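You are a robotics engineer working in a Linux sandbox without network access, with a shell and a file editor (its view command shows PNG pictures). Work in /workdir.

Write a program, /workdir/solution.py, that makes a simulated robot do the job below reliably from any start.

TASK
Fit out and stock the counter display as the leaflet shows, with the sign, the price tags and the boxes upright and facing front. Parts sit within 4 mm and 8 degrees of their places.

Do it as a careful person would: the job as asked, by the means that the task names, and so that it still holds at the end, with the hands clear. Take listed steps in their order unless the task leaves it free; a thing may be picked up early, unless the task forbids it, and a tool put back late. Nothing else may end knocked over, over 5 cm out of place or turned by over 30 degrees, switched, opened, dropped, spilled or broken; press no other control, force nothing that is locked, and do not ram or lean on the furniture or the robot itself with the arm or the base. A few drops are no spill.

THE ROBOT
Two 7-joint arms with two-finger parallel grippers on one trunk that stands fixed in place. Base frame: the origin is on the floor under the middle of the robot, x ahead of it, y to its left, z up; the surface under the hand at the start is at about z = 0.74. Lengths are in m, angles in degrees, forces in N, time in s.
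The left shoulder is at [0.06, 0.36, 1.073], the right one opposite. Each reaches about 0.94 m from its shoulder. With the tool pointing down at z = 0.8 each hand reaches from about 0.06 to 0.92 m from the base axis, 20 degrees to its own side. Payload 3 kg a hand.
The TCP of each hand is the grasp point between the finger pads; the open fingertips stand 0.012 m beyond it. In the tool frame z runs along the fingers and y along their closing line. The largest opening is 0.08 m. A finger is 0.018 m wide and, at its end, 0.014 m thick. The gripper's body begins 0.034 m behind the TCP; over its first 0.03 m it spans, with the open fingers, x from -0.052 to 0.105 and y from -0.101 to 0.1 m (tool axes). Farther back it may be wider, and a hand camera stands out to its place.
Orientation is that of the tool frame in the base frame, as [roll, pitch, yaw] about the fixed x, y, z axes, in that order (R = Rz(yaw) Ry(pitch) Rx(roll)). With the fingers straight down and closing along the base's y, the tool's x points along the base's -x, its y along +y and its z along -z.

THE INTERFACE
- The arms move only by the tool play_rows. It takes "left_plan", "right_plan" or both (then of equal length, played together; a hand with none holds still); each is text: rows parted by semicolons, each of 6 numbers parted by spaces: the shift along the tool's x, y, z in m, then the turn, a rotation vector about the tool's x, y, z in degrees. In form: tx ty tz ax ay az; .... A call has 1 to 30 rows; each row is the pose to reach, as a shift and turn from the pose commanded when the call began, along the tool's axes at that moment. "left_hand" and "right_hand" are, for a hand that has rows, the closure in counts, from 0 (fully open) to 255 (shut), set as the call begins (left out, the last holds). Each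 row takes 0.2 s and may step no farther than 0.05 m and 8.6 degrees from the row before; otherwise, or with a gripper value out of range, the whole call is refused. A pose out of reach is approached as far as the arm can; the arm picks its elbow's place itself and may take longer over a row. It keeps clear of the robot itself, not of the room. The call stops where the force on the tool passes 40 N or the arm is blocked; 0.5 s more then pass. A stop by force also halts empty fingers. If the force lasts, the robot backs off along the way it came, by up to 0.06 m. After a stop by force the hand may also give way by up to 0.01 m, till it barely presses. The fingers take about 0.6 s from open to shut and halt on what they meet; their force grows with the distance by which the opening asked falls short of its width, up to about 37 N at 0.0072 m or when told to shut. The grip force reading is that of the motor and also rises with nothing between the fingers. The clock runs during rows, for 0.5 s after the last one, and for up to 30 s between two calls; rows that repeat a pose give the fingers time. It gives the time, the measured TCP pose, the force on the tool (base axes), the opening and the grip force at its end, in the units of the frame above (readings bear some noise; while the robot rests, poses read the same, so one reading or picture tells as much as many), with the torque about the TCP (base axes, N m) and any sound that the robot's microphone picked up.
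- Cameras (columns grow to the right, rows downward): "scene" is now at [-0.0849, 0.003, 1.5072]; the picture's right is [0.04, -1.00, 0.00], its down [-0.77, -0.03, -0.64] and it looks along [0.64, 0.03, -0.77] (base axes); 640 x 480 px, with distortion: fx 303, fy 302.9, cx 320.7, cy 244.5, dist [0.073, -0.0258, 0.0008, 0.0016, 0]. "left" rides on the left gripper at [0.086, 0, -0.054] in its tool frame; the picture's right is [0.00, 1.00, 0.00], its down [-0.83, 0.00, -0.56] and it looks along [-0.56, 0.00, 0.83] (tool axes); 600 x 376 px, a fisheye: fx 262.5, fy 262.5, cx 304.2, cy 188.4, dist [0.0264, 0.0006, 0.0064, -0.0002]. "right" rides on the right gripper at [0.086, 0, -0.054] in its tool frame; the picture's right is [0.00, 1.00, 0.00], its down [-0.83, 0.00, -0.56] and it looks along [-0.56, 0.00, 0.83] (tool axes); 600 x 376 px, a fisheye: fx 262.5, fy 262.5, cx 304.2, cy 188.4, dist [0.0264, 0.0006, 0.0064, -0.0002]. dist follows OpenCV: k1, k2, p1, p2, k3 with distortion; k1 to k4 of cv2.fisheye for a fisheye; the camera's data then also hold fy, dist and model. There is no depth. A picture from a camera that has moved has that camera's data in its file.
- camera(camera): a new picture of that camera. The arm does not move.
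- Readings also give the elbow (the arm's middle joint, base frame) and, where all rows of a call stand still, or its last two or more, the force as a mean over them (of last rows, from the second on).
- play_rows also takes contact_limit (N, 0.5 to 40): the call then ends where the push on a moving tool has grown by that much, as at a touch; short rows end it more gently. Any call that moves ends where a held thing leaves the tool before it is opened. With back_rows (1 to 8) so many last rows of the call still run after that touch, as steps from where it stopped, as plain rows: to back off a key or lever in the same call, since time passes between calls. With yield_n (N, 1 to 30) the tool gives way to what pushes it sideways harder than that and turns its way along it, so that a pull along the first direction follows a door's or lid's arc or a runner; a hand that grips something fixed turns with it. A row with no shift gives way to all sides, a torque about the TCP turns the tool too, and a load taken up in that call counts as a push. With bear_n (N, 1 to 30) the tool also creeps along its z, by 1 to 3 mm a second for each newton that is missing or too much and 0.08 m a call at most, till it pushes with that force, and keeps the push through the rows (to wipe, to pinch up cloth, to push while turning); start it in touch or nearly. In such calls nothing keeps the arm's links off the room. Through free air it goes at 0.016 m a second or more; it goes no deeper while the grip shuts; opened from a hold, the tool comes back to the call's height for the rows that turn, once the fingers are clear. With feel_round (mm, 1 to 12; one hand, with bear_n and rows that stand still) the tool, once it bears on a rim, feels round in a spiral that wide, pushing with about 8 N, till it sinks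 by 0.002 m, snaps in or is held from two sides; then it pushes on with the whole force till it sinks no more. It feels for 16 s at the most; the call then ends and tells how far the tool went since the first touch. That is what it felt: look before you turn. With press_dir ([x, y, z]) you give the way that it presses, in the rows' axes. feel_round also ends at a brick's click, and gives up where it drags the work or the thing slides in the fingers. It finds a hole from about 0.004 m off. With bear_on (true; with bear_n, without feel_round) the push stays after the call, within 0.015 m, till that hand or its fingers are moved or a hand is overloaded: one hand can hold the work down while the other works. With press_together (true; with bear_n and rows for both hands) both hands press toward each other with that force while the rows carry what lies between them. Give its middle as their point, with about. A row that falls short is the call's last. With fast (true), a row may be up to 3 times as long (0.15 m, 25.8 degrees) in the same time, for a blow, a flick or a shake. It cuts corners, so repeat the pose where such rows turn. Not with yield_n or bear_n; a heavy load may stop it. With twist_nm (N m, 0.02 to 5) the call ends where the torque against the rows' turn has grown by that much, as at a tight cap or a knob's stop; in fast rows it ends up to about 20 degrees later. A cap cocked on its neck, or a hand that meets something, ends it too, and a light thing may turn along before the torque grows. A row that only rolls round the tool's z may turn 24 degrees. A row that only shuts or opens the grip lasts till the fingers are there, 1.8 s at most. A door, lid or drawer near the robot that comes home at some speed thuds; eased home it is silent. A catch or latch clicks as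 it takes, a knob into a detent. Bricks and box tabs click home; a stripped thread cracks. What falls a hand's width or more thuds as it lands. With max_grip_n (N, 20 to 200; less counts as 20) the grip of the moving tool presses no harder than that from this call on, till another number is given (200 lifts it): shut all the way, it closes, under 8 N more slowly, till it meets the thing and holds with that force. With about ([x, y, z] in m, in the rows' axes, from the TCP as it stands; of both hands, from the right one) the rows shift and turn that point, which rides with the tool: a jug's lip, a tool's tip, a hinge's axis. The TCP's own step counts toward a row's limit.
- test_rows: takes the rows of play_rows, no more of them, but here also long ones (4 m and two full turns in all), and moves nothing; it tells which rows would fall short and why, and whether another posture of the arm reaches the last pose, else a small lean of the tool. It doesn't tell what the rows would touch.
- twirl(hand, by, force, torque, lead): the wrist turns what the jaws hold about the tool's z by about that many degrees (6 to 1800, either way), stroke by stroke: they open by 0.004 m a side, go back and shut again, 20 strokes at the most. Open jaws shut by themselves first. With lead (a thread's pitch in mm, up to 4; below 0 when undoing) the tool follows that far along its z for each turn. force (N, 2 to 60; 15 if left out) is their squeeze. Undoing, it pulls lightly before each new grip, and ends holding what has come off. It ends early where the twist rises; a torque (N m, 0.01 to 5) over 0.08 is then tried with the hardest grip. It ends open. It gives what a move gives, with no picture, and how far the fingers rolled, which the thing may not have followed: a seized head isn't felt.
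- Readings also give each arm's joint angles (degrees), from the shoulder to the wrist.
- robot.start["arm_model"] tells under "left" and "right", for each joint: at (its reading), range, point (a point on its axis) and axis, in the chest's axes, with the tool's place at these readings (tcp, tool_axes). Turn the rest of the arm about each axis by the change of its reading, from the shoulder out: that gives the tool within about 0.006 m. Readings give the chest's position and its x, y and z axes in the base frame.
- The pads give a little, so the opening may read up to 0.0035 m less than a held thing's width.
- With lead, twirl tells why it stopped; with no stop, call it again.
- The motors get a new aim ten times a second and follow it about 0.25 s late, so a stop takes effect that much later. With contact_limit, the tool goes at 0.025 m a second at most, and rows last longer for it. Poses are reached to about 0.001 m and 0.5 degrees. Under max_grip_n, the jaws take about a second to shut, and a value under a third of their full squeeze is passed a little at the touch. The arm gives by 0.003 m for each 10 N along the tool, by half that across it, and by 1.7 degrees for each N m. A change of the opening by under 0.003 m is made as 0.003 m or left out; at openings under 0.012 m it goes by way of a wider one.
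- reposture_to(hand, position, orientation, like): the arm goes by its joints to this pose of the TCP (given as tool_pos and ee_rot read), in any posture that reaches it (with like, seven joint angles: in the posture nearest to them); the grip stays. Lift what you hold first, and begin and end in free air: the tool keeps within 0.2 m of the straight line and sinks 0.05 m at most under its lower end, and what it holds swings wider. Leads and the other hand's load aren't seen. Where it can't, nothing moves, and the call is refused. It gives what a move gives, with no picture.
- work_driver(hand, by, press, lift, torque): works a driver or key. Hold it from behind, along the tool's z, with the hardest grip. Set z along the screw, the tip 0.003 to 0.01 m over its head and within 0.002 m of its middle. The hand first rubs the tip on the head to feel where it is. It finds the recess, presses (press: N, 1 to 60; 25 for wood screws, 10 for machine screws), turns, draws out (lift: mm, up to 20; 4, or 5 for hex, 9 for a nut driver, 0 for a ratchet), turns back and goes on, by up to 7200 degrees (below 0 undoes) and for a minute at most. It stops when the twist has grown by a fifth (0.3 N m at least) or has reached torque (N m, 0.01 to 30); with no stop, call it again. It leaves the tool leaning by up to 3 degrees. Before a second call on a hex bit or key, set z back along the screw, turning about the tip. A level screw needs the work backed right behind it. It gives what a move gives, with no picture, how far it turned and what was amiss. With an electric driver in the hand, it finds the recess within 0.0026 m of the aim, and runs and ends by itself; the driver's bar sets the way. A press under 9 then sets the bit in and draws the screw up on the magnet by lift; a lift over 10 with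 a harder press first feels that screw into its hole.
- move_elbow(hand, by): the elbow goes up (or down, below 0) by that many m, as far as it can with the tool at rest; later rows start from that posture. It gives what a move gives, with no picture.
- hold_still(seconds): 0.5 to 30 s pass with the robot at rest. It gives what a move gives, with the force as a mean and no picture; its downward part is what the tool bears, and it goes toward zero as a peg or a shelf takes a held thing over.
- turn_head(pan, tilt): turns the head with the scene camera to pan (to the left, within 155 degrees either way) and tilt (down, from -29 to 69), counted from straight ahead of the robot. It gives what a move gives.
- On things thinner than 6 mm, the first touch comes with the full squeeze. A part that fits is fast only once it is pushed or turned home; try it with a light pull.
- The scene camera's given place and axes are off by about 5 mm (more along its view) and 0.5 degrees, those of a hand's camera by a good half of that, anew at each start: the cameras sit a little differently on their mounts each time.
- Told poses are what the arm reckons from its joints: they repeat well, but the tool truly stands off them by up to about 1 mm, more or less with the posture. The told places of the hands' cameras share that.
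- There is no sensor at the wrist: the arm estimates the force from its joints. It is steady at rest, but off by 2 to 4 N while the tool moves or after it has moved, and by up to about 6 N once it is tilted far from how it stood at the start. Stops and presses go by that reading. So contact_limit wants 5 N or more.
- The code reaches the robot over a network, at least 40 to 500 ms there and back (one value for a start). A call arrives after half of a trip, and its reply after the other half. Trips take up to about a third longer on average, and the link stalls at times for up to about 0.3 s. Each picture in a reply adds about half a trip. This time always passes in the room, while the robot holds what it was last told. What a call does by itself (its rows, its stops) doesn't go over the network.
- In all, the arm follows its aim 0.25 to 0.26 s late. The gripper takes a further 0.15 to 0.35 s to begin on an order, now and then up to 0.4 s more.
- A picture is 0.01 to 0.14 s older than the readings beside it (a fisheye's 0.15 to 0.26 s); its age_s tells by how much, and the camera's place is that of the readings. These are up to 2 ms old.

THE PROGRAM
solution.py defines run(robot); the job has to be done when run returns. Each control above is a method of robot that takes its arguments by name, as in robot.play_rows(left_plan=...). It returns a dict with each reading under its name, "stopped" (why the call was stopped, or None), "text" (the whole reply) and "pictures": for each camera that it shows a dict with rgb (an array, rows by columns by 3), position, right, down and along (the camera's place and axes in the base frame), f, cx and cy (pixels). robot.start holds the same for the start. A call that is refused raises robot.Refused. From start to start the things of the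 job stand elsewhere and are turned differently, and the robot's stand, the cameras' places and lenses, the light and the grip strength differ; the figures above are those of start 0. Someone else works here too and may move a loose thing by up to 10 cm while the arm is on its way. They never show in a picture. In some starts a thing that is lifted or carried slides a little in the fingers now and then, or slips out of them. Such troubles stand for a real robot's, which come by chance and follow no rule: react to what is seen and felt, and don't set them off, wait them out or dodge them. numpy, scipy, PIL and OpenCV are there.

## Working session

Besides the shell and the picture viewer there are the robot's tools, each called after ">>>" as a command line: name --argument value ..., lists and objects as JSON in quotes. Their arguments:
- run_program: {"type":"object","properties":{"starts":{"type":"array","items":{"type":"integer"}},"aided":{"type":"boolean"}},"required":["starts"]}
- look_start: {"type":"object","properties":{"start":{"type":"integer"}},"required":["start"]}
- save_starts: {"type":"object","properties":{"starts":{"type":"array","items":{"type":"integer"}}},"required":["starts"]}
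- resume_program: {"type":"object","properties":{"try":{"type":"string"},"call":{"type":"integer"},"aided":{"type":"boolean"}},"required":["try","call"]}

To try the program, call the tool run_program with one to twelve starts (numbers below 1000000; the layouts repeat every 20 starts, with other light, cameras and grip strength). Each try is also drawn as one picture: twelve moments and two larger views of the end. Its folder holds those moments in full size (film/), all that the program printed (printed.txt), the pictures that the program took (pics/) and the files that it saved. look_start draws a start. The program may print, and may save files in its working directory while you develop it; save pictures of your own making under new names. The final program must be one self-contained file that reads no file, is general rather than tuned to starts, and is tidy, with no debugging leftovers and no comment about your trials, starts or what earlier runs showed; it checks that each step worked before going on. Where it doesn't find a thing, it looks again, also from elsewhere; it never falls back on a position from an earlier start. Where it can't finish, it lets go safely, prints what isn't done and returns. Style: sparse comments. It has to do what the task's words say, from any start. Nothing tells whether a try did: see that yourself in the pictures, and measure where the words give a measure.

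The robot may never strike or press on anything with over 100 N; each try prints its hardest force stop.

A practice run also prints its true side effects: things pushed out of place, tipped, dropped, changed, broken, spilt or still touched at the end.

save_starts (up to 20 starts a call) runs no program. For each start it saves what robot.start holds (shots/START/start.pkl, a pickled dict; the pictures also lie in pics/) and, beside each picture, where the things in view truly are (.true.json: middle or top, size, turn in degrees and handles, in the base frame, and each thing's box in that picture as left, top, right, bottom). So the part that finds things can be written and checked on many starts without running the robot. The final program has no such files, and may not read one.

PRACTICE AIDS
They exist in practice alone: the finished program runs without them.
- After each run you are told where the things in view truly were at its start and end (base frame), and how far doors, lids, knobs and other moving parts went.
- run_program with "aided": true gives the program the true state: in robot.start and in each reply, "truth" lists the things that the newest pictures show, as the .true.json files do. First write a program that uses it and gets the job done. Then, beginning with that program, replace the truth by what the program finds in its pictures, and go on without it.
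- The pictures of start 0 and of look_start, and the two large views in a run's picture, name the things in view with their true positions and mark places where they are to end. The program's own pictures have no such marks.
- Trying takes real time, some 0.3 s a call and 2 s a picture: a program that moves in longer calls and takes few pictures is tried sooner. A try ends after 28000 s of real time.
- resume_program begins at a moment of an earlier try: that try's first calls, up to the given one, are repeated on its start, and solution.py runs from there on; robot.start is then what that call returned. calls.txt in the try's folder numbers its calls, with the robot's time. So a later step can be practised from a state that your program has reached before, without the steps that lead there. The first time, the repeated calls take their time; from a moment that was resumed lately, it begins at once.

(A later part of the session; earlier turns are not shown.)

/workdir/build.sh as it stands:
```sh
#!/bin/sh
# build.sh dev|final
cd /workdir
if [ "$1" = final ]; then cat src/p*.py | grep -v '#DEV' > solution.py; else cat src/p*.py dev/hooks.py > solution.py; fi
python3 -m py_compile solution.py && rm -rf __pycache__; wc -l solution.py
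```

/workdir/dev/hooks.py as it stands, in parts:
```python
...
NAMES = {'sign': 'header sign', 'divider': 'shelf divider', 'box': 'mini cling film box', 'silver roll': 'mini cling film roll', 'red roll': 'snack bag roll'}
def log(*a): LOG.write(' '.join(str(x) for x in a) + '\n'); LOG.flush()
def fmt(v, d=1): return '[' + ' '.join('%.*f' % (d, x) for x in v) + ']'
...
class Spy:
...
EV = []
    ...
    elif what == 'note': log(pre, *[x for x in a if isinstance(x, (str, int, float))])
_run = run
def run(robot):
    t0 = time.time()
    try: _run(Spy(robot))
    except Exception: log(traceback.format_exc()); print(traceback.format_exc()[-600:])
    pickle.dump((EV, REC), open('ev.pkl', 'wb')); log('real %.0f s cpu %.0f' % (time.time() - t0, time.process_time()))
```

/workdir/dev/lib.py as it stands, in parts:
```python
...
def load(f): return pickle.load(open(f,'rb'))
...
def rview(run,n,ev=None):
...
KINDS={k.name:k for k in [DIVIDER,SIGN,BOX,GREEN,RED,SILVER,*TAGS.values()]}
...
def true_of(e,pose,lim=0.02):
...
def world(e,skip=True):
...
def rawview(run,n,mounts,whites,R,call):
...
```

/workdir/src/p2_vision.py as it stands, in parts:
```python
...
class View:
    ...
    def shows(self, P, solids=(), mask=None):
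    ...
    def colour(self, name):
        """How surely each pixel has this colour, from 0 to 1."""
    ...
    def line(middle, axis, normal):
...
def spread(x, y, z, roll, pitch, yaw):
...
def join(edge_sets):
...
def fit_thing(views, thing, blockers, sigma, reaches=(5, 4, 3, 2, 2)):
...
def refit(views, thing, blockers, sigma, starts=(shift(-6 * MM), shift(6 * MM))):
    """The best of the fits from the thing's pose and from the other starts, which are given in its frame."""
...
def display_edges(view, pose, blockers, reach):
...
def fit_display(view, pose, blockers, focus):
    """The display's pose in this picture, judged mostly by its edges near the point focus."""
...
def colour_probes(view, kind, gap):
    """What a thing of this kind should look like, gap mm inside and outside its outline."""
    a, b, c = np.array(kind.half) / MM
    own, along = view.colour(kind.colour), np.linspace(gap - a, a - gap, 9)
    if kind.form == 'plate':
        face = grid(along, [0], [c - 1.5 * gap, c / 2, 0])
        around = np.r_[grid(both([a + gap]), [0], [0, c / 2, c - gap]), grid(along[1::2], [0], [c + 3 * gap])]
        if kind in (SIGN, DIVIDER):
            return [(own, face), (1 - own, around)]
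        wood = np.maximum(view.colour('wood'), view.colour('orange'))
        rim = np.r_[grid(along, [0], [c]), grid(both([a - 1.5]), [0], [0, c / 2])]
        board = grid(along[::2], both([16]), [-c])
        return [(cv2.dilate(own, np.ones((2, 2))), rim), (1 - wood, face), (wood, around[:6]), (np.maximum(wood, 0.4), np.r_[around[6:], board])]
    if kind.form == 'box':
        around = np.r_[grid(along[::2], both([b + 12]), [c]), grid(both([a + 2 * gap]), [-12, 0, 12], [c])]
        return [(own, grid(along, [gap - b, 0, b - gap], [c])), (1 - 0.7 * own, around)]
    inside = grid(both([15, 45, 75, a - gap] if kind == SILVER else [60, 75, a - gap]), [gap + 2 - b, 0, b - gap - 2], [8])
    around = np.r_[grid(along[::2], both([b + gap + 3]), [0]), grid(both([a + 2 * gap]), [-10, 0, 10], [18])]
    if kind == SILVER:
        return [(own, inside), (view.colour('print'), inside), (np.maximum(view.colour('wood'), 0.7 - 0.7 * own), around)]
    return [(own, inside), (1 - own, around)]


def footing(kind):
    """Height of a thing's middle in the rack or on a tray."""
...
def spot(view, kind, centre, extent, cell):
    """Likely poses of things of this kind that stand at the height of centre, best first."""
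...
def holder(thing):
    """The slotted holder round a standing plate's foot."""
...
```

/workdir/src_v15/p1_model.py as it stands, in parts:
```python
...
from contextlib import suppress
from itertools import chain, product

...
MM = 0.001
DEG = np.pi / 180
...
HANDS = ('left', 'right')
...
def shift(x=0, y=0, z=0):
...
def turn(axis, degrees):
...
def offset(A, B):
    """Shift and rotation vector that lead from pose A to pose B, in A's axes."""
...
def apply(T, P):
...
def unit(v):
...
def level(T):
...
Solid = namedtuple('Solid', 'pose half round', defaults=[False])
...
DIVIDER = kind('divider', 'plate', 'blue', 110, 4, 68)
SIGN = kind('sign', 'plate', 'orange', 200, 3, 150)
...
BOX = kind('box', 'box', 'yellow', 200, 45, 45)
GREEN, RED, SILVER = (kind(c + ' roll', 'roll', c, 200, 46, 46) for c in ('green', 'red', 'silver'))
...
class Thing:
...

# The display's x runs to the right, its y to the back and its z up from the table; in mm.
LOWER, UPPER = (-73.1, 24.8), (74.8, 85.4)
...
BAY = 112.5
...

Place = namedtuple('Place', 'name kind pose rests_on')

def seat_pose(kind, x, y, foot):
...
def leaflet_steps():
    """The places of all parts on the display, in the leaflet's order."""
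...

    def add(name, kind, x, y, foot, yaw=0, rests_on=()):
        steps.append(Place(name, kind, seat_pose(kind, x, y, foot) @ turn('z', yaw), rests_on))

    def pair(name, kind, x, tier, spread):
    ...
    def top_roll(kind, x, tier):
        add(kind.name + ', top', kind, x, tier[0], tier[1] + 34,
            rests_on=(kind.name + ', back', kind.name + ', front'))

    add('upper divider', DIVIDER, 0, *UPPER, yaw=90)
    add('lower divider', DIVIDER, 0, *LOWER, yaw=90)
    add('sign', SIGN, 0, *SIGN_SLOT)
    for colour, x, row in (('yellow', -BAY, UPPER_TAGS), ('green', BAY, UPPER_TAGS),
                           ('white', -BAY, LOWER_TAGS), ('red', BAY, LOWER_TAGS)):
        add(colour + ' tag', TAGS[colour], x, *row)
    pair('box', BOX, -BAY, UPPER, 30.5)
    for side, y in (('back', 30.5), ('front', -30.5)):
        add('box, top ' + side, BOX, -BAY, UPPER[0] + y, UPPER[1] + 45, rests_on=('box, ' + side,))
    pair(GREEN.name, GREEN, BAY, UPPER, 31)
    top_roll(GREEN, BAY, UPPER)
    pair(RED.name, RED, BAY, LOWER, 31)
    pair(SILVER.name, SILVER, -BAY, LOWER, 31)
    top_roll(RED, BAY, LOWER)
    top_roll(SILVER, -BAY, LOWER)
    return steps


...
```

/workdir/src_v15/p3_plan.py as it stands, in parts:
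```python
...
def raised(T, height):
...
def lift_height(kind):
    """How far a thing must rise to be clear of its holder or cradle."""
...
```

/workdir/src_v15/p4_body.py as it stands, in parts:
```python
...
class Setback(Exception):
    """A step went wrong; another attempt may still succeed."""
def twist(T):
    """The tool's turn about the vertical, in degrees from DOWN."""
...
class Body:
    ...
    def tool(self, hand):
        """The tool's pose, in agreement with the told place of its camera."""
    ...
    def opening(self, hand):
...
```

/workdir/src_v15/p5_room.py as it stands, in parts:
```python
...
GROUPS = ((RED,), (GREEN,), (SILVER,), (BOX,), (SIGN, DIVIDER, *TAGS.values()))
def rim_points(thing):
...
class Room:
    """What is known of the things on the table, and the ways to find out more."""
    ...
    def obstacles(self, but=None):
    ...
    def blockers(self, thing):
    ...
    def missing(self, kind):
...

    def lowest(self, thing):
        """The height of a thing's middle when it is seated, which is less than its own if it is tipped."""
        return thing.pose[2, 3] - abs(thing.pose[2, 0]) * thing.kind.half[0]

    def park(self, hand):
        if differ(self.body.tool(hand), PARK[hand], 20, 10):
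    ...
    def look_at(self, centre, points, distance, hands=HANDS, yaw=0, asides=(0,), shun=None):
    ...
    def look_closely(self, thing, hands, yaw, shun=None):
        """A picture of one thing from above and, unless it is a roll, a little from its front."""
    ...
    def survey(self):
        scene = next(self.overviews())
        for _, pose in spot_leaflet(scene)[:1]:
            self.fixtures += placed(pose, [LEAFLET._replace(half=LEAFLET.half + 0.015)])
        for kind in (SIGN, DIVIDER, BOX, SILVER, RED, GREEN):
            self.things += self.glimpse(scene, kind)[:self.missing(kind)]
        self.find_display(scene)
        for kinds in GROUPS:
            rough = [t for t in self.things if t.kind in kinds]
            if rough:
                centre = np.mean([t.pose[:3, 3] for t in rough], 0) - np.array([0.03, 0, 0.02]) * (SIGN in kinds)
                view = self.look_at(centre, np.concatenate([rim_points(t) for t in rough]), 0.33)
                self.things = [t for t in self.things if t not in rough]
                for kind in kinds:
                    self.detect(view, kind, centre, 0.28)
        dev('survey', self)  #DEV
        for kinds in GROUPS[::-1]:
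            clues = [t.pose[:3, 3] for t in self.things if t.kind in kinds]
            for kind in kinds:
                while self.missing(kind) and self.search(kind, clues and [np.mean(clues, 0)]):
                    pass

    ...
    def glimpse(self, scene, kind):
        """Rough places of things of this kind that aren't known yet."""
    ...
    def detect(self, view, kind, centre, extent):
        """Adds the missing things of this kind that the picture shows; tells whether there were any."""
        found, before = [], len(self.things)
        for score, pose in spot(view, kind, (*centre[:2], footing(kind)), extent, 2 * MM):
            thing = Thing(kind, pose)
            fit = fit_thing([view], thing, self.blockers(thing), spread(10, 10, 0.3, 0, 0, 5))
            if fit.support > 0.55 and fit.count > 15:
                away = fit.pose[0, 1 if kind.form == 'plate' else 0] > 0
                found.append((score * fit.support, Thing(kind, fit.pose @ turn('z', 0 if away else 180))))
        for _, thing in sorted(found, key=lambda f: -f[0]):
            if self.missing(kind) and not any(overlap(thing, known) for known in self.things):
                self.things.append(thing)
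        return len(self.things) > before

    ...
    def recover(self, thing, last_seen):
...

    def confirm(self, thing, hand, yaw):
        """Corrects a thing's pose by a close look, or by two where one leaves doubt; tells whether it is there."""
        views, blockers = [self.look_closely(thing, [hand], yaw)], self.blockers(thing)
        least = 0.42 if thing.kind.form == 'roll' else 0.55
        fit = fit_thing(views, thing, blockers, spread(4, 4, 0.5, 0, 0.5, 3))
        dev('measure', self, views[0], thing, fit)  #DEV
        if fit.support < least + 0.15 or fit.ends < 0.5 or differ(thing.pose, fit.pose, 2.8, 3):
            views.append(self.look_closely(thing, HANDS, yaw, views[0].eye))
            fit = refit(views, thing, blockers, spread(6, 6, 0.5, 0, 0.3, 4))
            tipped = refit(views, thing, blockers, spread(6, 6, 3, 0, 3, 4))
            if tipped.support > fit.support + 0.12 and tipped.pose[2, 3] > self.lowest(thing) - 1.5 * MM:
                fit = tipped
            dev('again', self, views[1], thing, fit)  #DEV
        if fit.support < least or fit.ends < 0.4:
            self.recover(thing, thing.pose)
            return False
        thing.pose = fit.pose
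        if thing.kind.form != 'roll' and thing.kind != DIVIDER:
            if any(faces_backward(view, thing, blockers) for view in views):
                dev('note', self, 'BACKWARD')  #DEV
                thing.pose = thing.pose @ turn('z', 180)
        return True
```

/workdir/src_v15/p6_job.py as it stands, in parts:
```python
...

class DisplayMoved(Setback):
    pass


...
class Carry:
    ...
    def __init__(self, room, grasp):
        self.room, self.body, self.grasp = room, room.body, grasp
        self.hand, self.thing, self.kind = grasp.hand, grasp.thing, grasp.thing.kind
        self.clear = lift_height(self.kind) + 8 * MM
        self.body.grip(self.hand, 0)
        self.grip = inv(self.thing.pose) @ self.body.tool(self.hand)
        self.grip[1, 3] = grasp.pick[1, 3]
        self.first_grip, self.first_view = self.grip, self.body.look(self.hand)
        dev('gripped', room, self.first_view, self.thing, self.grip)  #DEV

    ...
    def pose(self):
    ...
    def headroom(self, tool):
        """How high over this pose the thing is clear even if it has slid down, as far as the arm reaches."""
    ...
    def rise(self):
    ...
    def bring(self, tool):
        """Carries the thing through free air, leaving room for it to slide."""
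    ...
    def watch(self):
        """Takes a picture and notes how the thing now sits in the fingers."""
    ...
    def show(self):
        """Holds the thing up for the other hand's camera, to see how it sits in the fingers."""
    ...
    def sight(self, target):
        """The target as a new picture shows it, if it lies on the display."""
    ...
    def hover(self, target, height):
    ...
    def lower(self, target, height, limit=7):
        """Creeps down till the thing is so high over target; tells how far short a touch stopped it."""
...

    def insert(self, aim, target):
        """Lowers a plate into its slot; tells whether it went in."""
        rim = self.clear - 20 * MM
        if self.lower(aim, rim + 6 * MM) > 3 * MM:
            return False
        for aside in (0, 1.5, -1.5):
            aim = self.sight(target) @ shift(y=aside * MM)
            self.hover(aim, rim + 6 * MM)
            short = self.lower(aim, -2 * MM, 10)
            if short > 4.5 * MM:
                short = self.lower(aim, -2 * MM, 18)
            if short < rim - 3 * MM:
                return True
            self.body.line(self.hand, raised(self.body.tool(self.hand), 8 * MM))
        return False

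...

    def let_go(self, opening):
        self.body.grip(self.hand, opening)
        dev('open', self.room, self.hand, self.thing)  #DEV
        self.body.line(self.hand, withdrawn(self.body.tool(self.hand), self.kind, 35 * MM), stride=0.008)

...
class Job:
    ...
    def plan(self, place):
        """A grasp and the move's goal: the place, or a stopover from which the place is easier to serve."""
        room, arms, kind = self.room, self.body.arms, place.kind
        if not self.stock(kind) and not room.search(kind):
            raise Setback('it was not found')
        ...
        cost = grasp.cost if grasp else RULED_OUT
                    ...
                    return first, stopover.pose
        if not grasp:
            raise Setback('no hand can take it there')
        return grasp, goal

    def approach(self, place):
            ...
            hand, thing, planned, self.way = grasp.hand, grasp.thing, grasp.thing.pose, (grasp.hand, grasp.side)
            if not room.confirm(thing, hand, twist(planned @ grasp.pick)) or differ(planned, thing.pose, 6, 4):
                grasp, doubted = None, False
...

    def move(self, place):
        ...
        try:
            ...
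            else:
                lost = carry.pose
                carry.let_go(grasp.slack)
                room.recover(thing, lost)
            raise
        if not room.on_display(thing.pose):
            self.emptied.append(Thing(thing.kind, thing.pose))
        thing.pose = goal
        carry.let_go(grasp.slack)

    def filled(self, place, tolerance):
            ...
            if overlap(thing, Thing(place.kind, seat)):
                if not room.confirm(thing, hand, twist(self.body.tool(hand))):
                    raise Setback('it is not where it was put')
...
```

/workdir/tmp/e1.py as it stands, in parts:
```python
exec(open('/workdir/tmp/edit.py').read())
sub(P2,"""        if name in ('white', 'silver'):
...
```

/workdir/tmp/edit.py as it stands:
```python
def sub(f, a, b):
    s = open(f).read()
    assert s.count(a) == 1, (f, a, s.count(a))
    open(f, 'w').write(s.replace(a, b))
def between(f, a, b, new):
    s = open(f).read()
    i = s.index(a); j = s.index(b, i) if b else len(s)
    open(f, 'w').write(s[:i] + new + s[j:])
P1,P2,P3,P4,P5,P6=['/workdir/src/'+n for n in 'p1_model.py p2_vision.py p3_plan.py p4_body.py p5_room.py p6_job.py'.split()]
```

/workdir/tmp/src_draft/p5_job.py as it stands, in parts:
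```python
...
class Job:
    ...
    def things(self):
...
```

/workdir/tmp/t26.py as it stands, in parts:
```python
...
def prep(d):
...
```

```bash
cd /workdir && cat > tmp/t27.py <<'EOF'
import sys; sys.argv.append('x')
exec(open('tmp/t26.py').read())
ims=[]
for d in data:
    if d['place'] not in('white tag','red tag'): continue
    v=prep(d); K=KINDS[d['kind']]; g=d['grip']; P=v.tool@inv(g); target=d['display']@d['pl']
    ends = apply(target, np.outer((-1, 1), [K.half[0], 0, 0]) - [0, 0, K.half[2]])
    bl=[Thing(KINDS[k],p).solid for i,(k,p) in enumerate(d['things']) if i!=d['index']]+[Solid(P,np.array(K.half)+2*MM)]
    focus=ends[(ends@v.tool[:3,0]).argmax()]
    D=fit_display(v,d['display'],bl,focus).pose; cam=np.sign(target[:3,0]@v.tool[:3,0])
    e=(apply(inv(D@d['pl']),P[:3,3])[:2]/MM-d['true'])*[cam,1]
    ed=display_edges(v,d['display'],bl,5); sx=ed.slope@D[:3,0]; k=(abs(unit(ed.slope)@D[:3,0])>0.5)&(ed.weight>0.3)
    L=apply(inv(d['display']),ed.P[k])/MM; m=ed.miss[k]/sx[k]/MM
    grp={}
    for p,mm,s in zip(L,m,sx[k]): grp.setdefault(round(p[0]),[]).append((mm,abs(s)))
    print(d['run'][-2:],d['place'][:3],'cam%+d'%cam,'err %.1f'%e[0],'fit %.1f'%(offset(d['display'],D)[0]/MM),' '.join('%d:%.1f(%d)'%(x,np.median([a for a,_ in q]),len(q)) for x,q in sorted(grp.items()) if len(q)>2))
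EOF
python3 tmp/t27.py
```

```text
60 whi cam-1 err -0.4 fit -0.7 -219:-1.9(3) -72:1.1(3)
60 whi cam-1 err 0.7 fit 0.8 -219:-0.4(6) -6:3.0(3)
60 red cam+1 err 0.2 fit 0.0 6:-0.6(4) 218:1.9(3)
62 whi cam+1 err -3.0 fit 2.1 -222:0.3(9) -219:-0.6(5) -6:1.9(68)
62 whi cam+1 err -2.8 fit 2.0 -222:0.3(8) -219:-0.4(6) -6:1.6(79)
62 whi cam+1 err -3.0 fit 1.8 -222:0.3(9) -219:-0.6(7) -6:1.8(80)
62 red cam+1 err 0.6 fit -1.0 6:-1.0(5) 71:-1.2(4) 218:-1.5(7)
67 whi cam+1 err 1.5 fit -0.9 -222:-3.5(8) -218:0.2(21) -6:-1.2(44)
68 whi cam-1 err 0.5 fit 0.2 -219:0.3(12) -6:0.6(5)
68 red cam+1 err 0.7 fit -2.0 6:-0.6(20) 219:-2.4(21)
61 whi cam-1 err -0.1 fit 0.4 -218:0.6(49) -72:0.4(3) -6:0.8(4)
61 red cam-1 err 0.1 fit 0.2 6:0.4(61) 72:0.3(3) 218:0.5(22) 222:-4.3(3)
63 whi cam-1 err -0.2 fit 1.0 -218:1.1(39) -154:0.6(3) -72:0.4(4) -6:0.6(4)
63 red cam+1 err 0.1 fit -1.1 6:-2.5(5) 72:-2.0(6)
64 whi cam-1 err -0.7 fit -1.0 -218:-1.0(26) -72:-2.0(4) -6:-1.6(4)
64 red cam+1 err 1.7 fit -0.5 6:-0.0(4) 72:-0.0(3) 218:-1.1(56)
66 whi cam+1 err 0.3 fit -0.8 -222:-2.0(8) -218:2.2(22) -6:-1.4(32)
66 whi cam+1 err -0.3 fit -0.6 -222:-1.7(11) -218:3.1(22) -154:1.0(3) -6:-1.1(28)
66 whi cam+1 err -0.4 fit -0.3 -222:-1.4(12) -218:2.4(23) -154:1.2(3) -6:-0.7(26)
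66 red cam-1 err 0.2 fit -0.1 6:0.1(62) 71:0.2(5)
69 whi cam-1 err -0.9 fit 0.4 -153:0.3(3) -71:-0.5(5) -6:-0.9(5)
69 red cam-1 err -0.5 fit 0.9 6:1.1(61) 218:-0.9(24) 222:2.8(9)
71 whi cam-1 err -0.7 fit 1.0 -218:1.1(24) -6:1.0(4)
71 red cam-1 err -0.2 fit 0.8 6:1.0(40) 218:-0.3(16) 219:-0.3(6) 222:-0.2(8)
72 whi cam-1 err 1.0 fit 1.3 -72:1.1(4) -6:1.8(5)
72 whi cam-1 err 0.8 fit 1.3 -72:1.3(4) -6:1.8(5)
72 whi cam-1 err -0.1 fit 0.6 -72:1.6(5) -6:2.3(5)
72 red cam-1 err -0.5 fit 0.9 6:1.0(29) 218:0.4(17) 222:-1.9(4)
73 whi cam-1 err -0.3 fit 0.6 -218:0.8(33) -72:0.8(5) -6:1.4(4)
73 red cam+1 err 1.1 fit -1.5 6:-0.4(4) 222:-1.5(38)
87 whi cam+1 err 1.6 fit -1.8 -222:0.6(12) -219:0.2(24) -6:-2.4(15)
87 red cam+1 err 1.2 fit -3.6 219:-2.5(64) 222:-3.5(6)
88 whi cam-1 err -0.9 fit -0.6 -219:1.6(17) -72:-0.2(4) -6:0.0(4)
88 red cam+1 err 1.0 fit -0.4 6:2.2(22) 153:-0.1(3) 218:-1.2(40) 219:-2.5(3)
```

```bash
cd /workdir && ls runs/015_start72 | grep -v '^p[0-9]'; cat runs/015_start72/printed.txt | head; ls dev; du -sh runs; df -h /workdir | tail -1
```

```text
calls.txt
ev.pkl
film
film.png
log.txt
pics
printed.txt
solution.py
The display is fitted out and stocked.
anom.py
ba.py
base.py
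cal4.pkl
fit4.pkl
fitdisp.py
hooks.py
lib.py
mont.py
ortho.py
show.py
3.1G	runs
/dev/vda        252G  4.8G   77G   6% /
```

```bash
cd /workdir && cat > tmp/e2.py <<'EOF'
exec(open('/workdir/tmp/edit.py').read())
# model
sub(P1,"from itertools import chain, product","from itertools import chain, cycle, islice, product")
sub(P1,"Place = namedtuple('Place', 'name kind pose rests_on')","Place = namedtuple('Place', 'name kind pose')")
sub(P1,"""    def add(name, kind, x, y, foot, yaw=0, rests_on=()):
        steps.append(Place(name, kind, seat_pose(kind, x, y, foot) @ turn('z', yaw), rests_on))
""","""    def add(name, kind, x, y, foot, yaw=0):
        steps.append(Place(name, kind, seat_pose(kind, x, y, foot) @ turn('z', yaw)))
""")
sub(P1,"""        add(kind.name + ', top', kind, x, tier[0], tier[1] + 34,
            rests_on=(kind.name + ', back', kind.name + ', front'))
""","""        add(kind.name + ', top', kind, x, tier[0], tier[1] + 34)
""")
sub(P1,"""    for side, y in (('back', 30.5), ('front', -30.5)):
        add('box, top ' + side, BOX, -BAY, UPPER[0] + y, UPPER[1] + 45, rests_on=('box, ' + side,))
""","""    pair('top box', BOX, -BAY, (UPPER[0], UPPER[1] + 45), 30.5)
""")
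sub(P1,"""# The display's x runs""","""def tipped(kind, end, degrees):
    \"\"\"The move that tips a thing up about the foot of its end 1 or -1.\"\"\"
    foot = shift(end * kind.half[0], 0, -kind.half[2])
    return foot @ turn('y', end * degrees) @ inv(foot)


# The display's x runs""")
# room
sub(P5,"""    def lowest(self, thing):
        \"\"\"The height of a thing's middle when it is seated, which is less than its own if it is tipped.\"\"\"
        return thing.pose[2, 3] - abs(thing.pose[2, 0]) * thing.kind.half[0]

""","")
sub(P5,"""                centre = np.mean([t.pose[:3, 3] for t in rough], 0) - np.array([0.03, 0, 0.02]) * (SIGN in kinds)
                view = self.look_at(centre, np.concatenate([rim_points(t) for t in rough]), 0.33)
""","""                centre = np.median([t.pose[:3, 3] for t in rough], 0) - np.array([0.03, 0, 0.02]) * (SIGN in kinds)
                points = np.concatenate([rim_points(t) for t in rough])
                view = self.look_at(centre, np.r_[[centre], points[norm(points - centre, axis=1) < 0.3]], 0.33)
""")
sub(P5,"""            if fit.support > 0.55 and fit.count > 15:
""","""            in_sight = view.shows(rim_points(thing), self.obstacles()).mean() > 0.4
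            if in_sight and fit.support > 0.55 and fit.ends > 0.25 and fit.count > 15:
""")
sub(P5,"""            fit = refit(views, thing, blockers, spread(6, 6, 0.5, 0, 0.3, 4))
            tipped = refit(views, thing, blockers, spread(6, 6, 3, 0, 3, 4))
            if tipped.support > fit.support + 0.12 and tipped.pose[2, 3] > self.lowest(thing) - 1.5 * MM:
                fit = tipped
""","""            flat = Thing(thing.kind, raised(level(thing.pose), -abs(thing.pose[2, 0]) * thing.kind.half[0]))
            fit = refit(views, flat, blockers, spread(6, 6, 0.5, 0, 0.3, 4))
            if fit.support < 0.8:
                tips = [tipped(thing.kind, end, degrees) for end in (-1, 1) for degrees in (4, 8, 13, 19)]
                raked = refit(views, flat, blockers, spread(6, 6, 3, 0, 3, 4), tips)
                if raked.support > fit.support + 0.12 and raked.pose[2, 3] > flat.pose[2, 3] - 1.5 * MM:
                    fit = raked
""")
# job
sub(P6,"""        self.clear = lift_height(self.kind) + 8 * MM
""","""        self.clear, self.dithers = lift_height(self.kind) + 8 * MM, cycle(DITHERS)
""")
sub(P6,"""

class DisplayMoved""","""DITHERS = [shift(x * MM, y * MM) for x, y in ((0, 0), (0, 1.5), (0, -1.5), (2, 0), (-2, 0))]


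class DisplayMoved""")
between(P6,"    def insert(self","    def let_go",'''    def hook(self, aim, rim):
        """Dips one corner of a long plate into the slot and slides it to the slot's end."""
        for along, height, tilt in ((-3.5, 4, 2), (-3.5, -5, 2), (2, -5, 2), (2, -6, 0)):
            self.lower(aim @ shift(along * MM) @ tipped(self.kind, 1, tilt), rim + height * MM, 10)

    def insert(self, aim, target):
        """Lowers a plate into its slot; tells how far short it ended."""
        rim = self.clear - 20 * MM
        if self.lower(aim, rim + 6 * MM) > 3 * MM:
            return self.clear
        for dither in islice(self.dithers, 1 if self.kind == SIGN else len(DITHERS)):
            aim = self.sight(target) @ dither
            self.hover(aim, rim + 6 * MM)
            if self.kind == SIGN:
                self.hook(aim, rim)
            short = self.lower(aim, -2 * MM, 10)
            if short > 4.5 * MM:
                short = self.lower(aim, -2 * MM, 18)
            if short < rim - 3 * MM:
                break
            self.body.line(self.hand, raised(self.body.tool(self.hand), 8 * MM))
        return short

    def deliver(self, target):
        """Takes the thing from where it is to target; if it won't go down there, looks at the grip and tries again."""
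        if not self.held or abs(self.body.opening(self.hand) - 2 * self.kind.half[1]) > 8 * MM:
            raise Setback('the fingers missed it')
        for attempt in range(3):
            self.rise()
            if attempt:
                self.show()
            elif self.kind.form != 'plate':
                self.watch()
            height = self.headroom(target @ self.grip)
            self.bring(raised(target @ self.grip, height))
            aim = self.sight(target)
            self.hover(aim, height)
            short = self.insert(aim, target) if self.kind.form == 'plate' else self.lower(aim, -0.5 * MM)
            if short < (12 if attempt else 6) * MM:
                return
        raise Setback('it does not go into its place')

''')
sub(P6,"""                lost = carry.pose
                carry.let_go(grasp.slack)
                room.recover(thing, lost)
""","""                lost = carry.pose
                carry.let_go(grasp.slack)
                if norm((lost - goal)[:2, 3]) < 0.04:
                    thing.pose = goal
                else:
                    room.recover(thing, lost)
""")
sub(P6,"""        if not grasp:
            raise Setback('no hand can take it there')
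""","""        if not grasp:
            room.confirm(things[0], HANDS, 0)
            raise Setback('no hand can take it there')
""")
sub(P5,"def confirm(self, thing, hand, yaw):","def confirm(self, thing, hands, yaw):")
sub(P5,"[self.look_closely(thing, [hand], yaw)]","[self.look_closely(thing, hands, yaw)]")
sub(P6,"room.confirm(thing, hand, twist(planned","room.confirm(thing, [hand], twist(planned")
sub(P6,"room.confirm(thing, hand, twist(self.body","room.confirm(thing, [hand], twist(self.body")
EOF
python3 tmp/e2.py && ./build.sh dev && cat > tmp/t28.py <<'EOF'
exec(open('dev/lib.py').read())
# replay the survey's detections
class B: pass
for run in sorted(glob.glob('runs/01[45]_*')):
    E,R=load(run+'/ev.pkl'); e=[x for x in E if x['what']=='survey'][0]; n=int(run.split('start')[1])%20
    TT=load(f'data/{n}/start.pkl')['truth']
    room=Room(None,[p.kind for p in leaflet_steps()]); scene=rview(run,1)
    for kind in (SIGN, DIVIDER, BOX, SILVER, RED, GREEN): room.things += room.glimpse(scene, kind)[:room.missing(kind)]
    room.display=e['display']
    for k,kinds in enumerate(GROUPS):
        rough=[t for t in room.things if t.kind in kinds]
        centre=np.median([t.pose[:3, 3] for t in rough], 0) - np.array([0.03, 0, 0.02]) * (SIGN in kinds)
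        v=rawview(run,e['pic']-4+k,e['mounts'],e['whites'],R,e['call']-1)
        room.things=[t for t in room.things if t not in rough]
        for kind in kinds: room.detect(v,kind,centre,0.28)
    old=[(k,p) for k,p in e['things']]
    lost=[k for k,p in old if not any(t.kind.name==k and norm(t.pose[:3,3]-p[:3,3])<0.006 for t in room.things)]
    new=[t.kind.name for t in room.things if not any(t.kind.name==k and norm(t.pose[:3,3]-p[:3,3])<0.006 for k,p in old)]
    print(run[5:],len(old),len(room.things),'lost',lost,'new',new)
EOF
python3 tmp/t28.py
```

```text
1627 solution.py
014_start60 20 20 lost [] new []
014_start62 20 20 lost [] new []
014_start67 20 20 lost [] new []
014_start68 20 20 lost [] new []
015_start61 20 20 lost [] new []
015_start63 20 19 lost ['silver roll'] new []
015_start64 20 20 lost [] new []
015_start65 20 20 lost [] new []
015_start66 20 20 lost [] new []
015_start69 20 19 lost ['silver roll'] new []
015_start70 20 20 lost [] new []
015_start71 20 20 lost [] new []
015_start72 20 20 lost [] new []
015_start73 18 20 lost ['silver roll'] new ['silver roll', 'silver roll', 'silver roll']
015_start87 20 19 lost ['green roll'] new []
015_start88 20 20 lost [] new []
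```

```bash
cd /workdir && cat > tmp/t29.py <<'EOF'
exec(open('dev/lib.py').read())
for run,k,kind in (('runs/015_start63',2,SILVER),('runs/015_start69',2,SILVER),('runs/015_start87',1,GREEN),('runs/015_start73',2,SILVER)):
    E,R=load(run+'/ev.pkl'); e=[x for x in E if x['what']=='survey'][0]
    room=Room(None,[p.kind for p in leaflet_steps()]); room.display=e['display']
    room.things=[Thing(KINDS[a],p) for a,p in e['things'] if a!=kind.name]; old=[p for a,p in e['things'] if a==kind.name]
    v=rawview(run,e['pic']-4+k,e['mounts'],e['whites'],R,e['call']-1); c=np.mean([p[:3,3] for p in old],0)
    for score,pose in spot(v,kind,(*c[:2],footing(kind)),0.28,2*MM):
        t=Thing(kind,pose); f=fit_thing([v],t,room.blockers(t),spread(10,10,0.3,0,0,5))
        print(run[-2:],'%.2f sup %.2f ends %.2f n %d vis %.2f'%(score,f.support,f.ends,f.count,v.shows(rim_points(t),room.obstacles()).mean()),'d %.0f'%(min(norm(p[:3,3]-f.pose[:3,3]) for p in old)/MM))
EOF
python3 tmp/t29.py
```

```text
63 0.65 sup 0.95 ends 0.78 n 120 vis 1.00 d 0
63 0.51 sup 0.91 ends 0.78 n 116 vis 1.00 d 0
63 0.49 sup 0.82 ends 0.25 n 102 vis 1.00 d 0
63 0.24 sup 0.21 ends 0.29 n 17 vis 1.00 d 168
63 0.21 sup 0.15 ends 0.18 n 19 vis 1.00 d 43
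63 0.19 sup 0.12 ends 0.11 n 16 vis 1.00 d 45
63 0.18 sup 0.09 ends 0.13 n 8 vis 1.00 d 150
63 0.17 sup 0.17 ends 0.25 n 20 vis 1.00 d 58
69 0.69 sup 0.98 ends 0.89 n 124 vis 1.00 d 0
69 0.59 sup 0.78 ends 0.15 n 99 vis 1.00 d 0
69 0.58 sup 0.83 ends 0.26 n 104 vis 1.00 d 0
69 0.34 sup 0.43 ends 0.39 n 46 vis 1.00 d 159
69 0.27 sup 0.38 ends 0.40 n 33 vis 1.00 d 161
69 0.25 sup 0.17 ends 0.18 n 22 vis 1.00 d 44
69 0.22 sup 0.41 ends 0.25 n 29 vis 1.00 d 171
69 0.22 sup 0.14 ends 0.25 n 18 vis 1.00 d 46
87 0.94 sup 0.92 ends 0.71 n 120 vis 1.00 d 0
87 0.91 sup 0.78 ends 0.22 n 101 vis 1.00 d 0
87 0.90 sup 0.91 ends 0.71 n 115 vis 1.00 d 0
87 0.69 sup 0.21 ends 0.38 n 27 vis 1.00 d 44
87 0.66 sup 0.15 ends 0.24 n 19 vis 1.00 d 42
87 0.46 sup 0.12 ends 0.30 n 13 vis 1.00 d 102
87 0.46 sup 0.18 ends 0.42 n 20 vis 1.00 d 100
87 0.45 sup 0.15 ends 0.33 n 19 vis 1.00 d 107
73 0.26 sup 0.72 ends 0.17 n 70 vis 1.00 d 145
73 0.26 sup 0.43 ends 0.36 n 25 vis 1.00 d 249
73 0.25 sup 0.15 ends 0.15 n 12 vis 0.90 d 202
73 0.23 sup 0.07 ends 0.14 n 4 vis 0.90 d 101
73 0.23 sup 0.27 ends 0.50 n 18 vis 0.80 d 179
73 0.22 sup 0.25 ends 0.33 n 3 vis 0.20 d 288
73 0.22 sup 0.26 ends 0.18 n 21 vis 1.00 d 166
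73 0.20 sup 0.84 ends 0.29 n 27 vis 0.40 d 270
```

```bash
cd /workdir && cat > tmp/e3.py <<'EOF'
exec(open('/workdir/tmp/edit.py').read())
sub(P5,""".mean() > 0.4
            if in_sight and fit.support > 0.55 and fit.ends > 0.25 and fit.count > 15:
""",""".mean() > 0.45
            if in_sight and fit.support > max(0.55, 0.22 / score) and fit.count > 15:
""")
EOF
python3 tmp/e3.py; sed -i 's/^class B: pass/SC={}\n_spot=spot\ndef spot(v,kind,c,ext,cell):\n    r=_spot(v,kind,c,ext,cell)\n    if cell<3*MM: SC.setdefault(kind.name,[]).append(round(float(r[KIT.count(kind)-1][0]),2))\n    return r\nKIT=[p.kind for p in leaflet_steps()]/' tmp/t28.py; echo "print({k:sorted(v)[:4] for k,v in SC.items()})" >> tmp/t28.py; python3 tmp/t28.py | grep -v 'lost \[\] new \[\]'
cat > tmp/t30.py <<'EOF'
exec(open('dev/lib.py').read())
for run,pics in (('runs/015_start70',(30,31)),('runs/015_start73',(35,36))):
    E,R=load(run+'/ev.pkl'); e=[x for x in E if x['what']=='again' and x['pic']==pics[1]][0]
    views=[rawview(run,n,e['mounts'],e['whites'],R,e['call']) for n in pics]
    t=Thing(SIGN,e['pose']); bl=world(e)+holder(t)
    t0=time.time(); f=refit(views,t,bl,spread(6,6,3,0,3,4),[tipped(SIGN,end,d) for end in(-1,1) for d in(4,8,13,19)]); tr=true_of(e,f.pose)
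    print(time.time()-t0,f.support,f.ends,offset(t.pose,f.pose)/([MM]*3+[DEG]*3),(np.array(tr['centre'])-f.pose[:3,3])/MM)
EOF
python3 tmp/t30.py
```

```text
014_start60 20 18 lost ['silver roll', 'silver roll'] new []
015_start73 18 20 lost ['silver roll'] new ['silver roll', 'silver roll', 'silver roll']
{'red roll': [0.83, 0.84, 0.88, 0.89], 'green roll': [0.85, 0.88, 0.89, 0.9], 'silver roll': [0.24, 0.26, 0.31, 0.44], 'box': [0.68, 0.81, 0.82, 0.83], 'sign': [0.75, 0.76, 0.77, 0.77], 'divider': [0.87, 0.87, 0.89, 0.89], 'yellow tag': [0.36, 0.37, 0.38, 0.38], 'green tag': [0.37, 0.37, 0.38, 0.38], 'white tag': [0.62, 0.64, 0.68, 0.68], 'red tag': [0.33, 0.33, 0.35, 0.36]}
0.5359418392181396 0.7135922330097088 0.5851063829787234 [-4.39  4.26 11.42  0.01 -6.59 -0.18] [-1.67 -2.52  2.84]
0.505518913269043 1.0 1.0 [-7.66  1.27 14.51 -0.   -7.67  0.05] [-1.61 -0.16 -1.35]
```

```bash
cd /workdir && cat > tmp/e4.py <<'EOF'
exec(open('/workdir/tmp/edit.py').read())
sub(P2,"(view.colour('print'), inside), (np.maximum(view.colour('wood'), 0.7 - 0.7 * own), around)]","(0.6 + 0.4 * view.colour('print'), inside), (np.maximum(view.colour('wood'), 0.7 - 0.7 * own), around)]")
EOF
python3 tmp/e4.py; python3 tmp/t28.py | grep -v 'lost \[\] new \[\]'; python3 tmp/t24.py | tail -16; python3 tmp/t29.py | tail -8
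```

```text
015_start73 18 20 lost ['silver roll'] new ['silver roll', 'silver roll', 'silver roll']
{'red roll': [0.83, 0.84, 0.88, 0.89], 'green roll': [0.85, 0.88, 0.89, 0.9], 'silver roll': [0.6, 0.62, 0.66, 0.67], 'box': [0.68, 0.81, 0.82, 0.83], 'sign': [0.75, 0.76, 0.77, 0.77], 'divider': [0.87, 0.87, 0.89, 0.89], 'yellow tag': [0.36, 0.37, 0.38, 0.38], 'green tag': [0.37, 0.37, 0.38, 0.38], 'white tag': [0.62, 0.64, 0.68, 0.68], 'red tag': [0.33, 0.33, 0.35, 0.36]}
014_start60 n3 0.86* 0.71* 0.65* 0.46 0.45 0.43
014_start62 n3 0.80* 0.72* 0.60* 0.48 0.47 0.47
014_start67 n3 0.71* 0.70* 0.66* 0.47* 0.45 0.44*
014_start68 n3 0.87* 0.79* 0.74* 0.46* 0.45 0.44
015_start61 n3 0.88* 0.69* 0.50* 0.45 0.44 0.42
015_start63 n3 0.86* 0.74* 0.68* 0.46 0.45 0.43
015_start64 n3 0.84* 0.78* 0.70* 0.48 0.47 0.47
015_start65 n3 0.87* 0.78* 0.72* 0.46 0.45 0.45
015_start66 n3 0.75* 0.73* 0.66* 0.45 0.44 0.44*
015_start69 n3 0.87* 0.79* 0.73* 0.46 0.45 0.44
015_start70 n3 0.84* 0.65* 0.63* 0.46 0.45 0.45
015_start71 n3 0.85* 0.83* 0.75* 0.46 0.45 0.45
015_start72 n3 0.79* 0.65* 0.55* 0.46 0.46* 0.46
015_start73 n3 0.85* 0.60* 0.46 0.45 0.44 0.44
015_start87 n3 0.72* 0.71* 0.69* 0.46 0.46* 0.45*
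015_start88 n3 0.89* 0.80* 0.71* 0.46* 0.44 0.43
73 0.38 sup 0.22 ends 0.44 n 16 vis 0.80 d 176
73 0.37 sup 0.19 ends 0.25 n 15 vis 1.00 d 203
73 0.33 sup 0.04 ends 0.08 n 2 vis 0.80 d 101
73 0.33 sup 0.23 ends 0.55 n 17 vis 0.80 d 186
73 0.32 sup 0.75 ends 0.22 n 73 vis 1.00 d 146
73 0.31 sup 0.32 ends 0.59 n 29 vis 1.00 d 270
73 0.31 sup 0.20 ends 0.55 n 14 vis 0.90 d 148
73 0.30 sup 0.47 ends 0.05 n 32 vis 1.00 d 253
```

```bash
cd /workdir && sed -i 's/spread(6,6,3,0,3,4)/spread(6,6,3,2,3,4)/' tmp/t30.py && python3 tmp/t30.py && sed -i 's/spread(6, 6, 3, 0, 3, 4), tips/spread(6, 6, 3, 2, 3, 4), tips/' src/p5_room.py && cat > tmp/e5.py <<'EOF'
exec(open('/workdir/tmp/edit.py').read())
H='/workdir/dev/hooks.py'
sub(H,"""    try: _run(Spy(robot))
""","""    try: spy = Spy(robot); _run(spy); final(spy)
""")
sub(H,"""_run = run
""","""def final(spy):
    if not STATE['truth']: return
    spy.turn_head(pan=0, tilt=50); spy.camera(camera='scene'); TT = STATE['truth']; D = EV[-1]['display'].copy(); worst = []
    td = [t for t in TT if t['name'] == 'counter display']
    if td: D[:2, 3] = td[0]['centre'][:2]
    for p in leaflet_steps():
        name = NAMES.get(p.kind.name, p.kind.name.replace(' tag', ' price tag')); S = D @ p.pose; c = [t for t in TT if t['name'] == name]
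        if p.kind == GREEN: continue
        e = min([apply(inv(S), t['centre']) / MM for t in c] or [np.full(3, 99.)], key=norm); worst.append((norm(e), p.name, fmt(e)))
    worst.sort(reverse=True); log('FINAL', sum(w[0] > 30 for w in worst), 'unseen;', '; '.join('%s %s' % w[1:] for w in [w for w in worst if w[0] < 30][:2]))
_run = run
""")
EOF
python3 tmp/e5.py && ./build.sh dev
```

```text
0.4836719036102295 1.0 1.0 [-3.35  2.45 13.94 -1.8  -8.08  0.12] [ 0.19 -1.57  0.32]
0.5041165351867676 1.0 1.0 [-7.45  0.73 14.51 -0.49 -7.59  0.11] [-1.08  0.07 -1.34]
1637 solution.py
```

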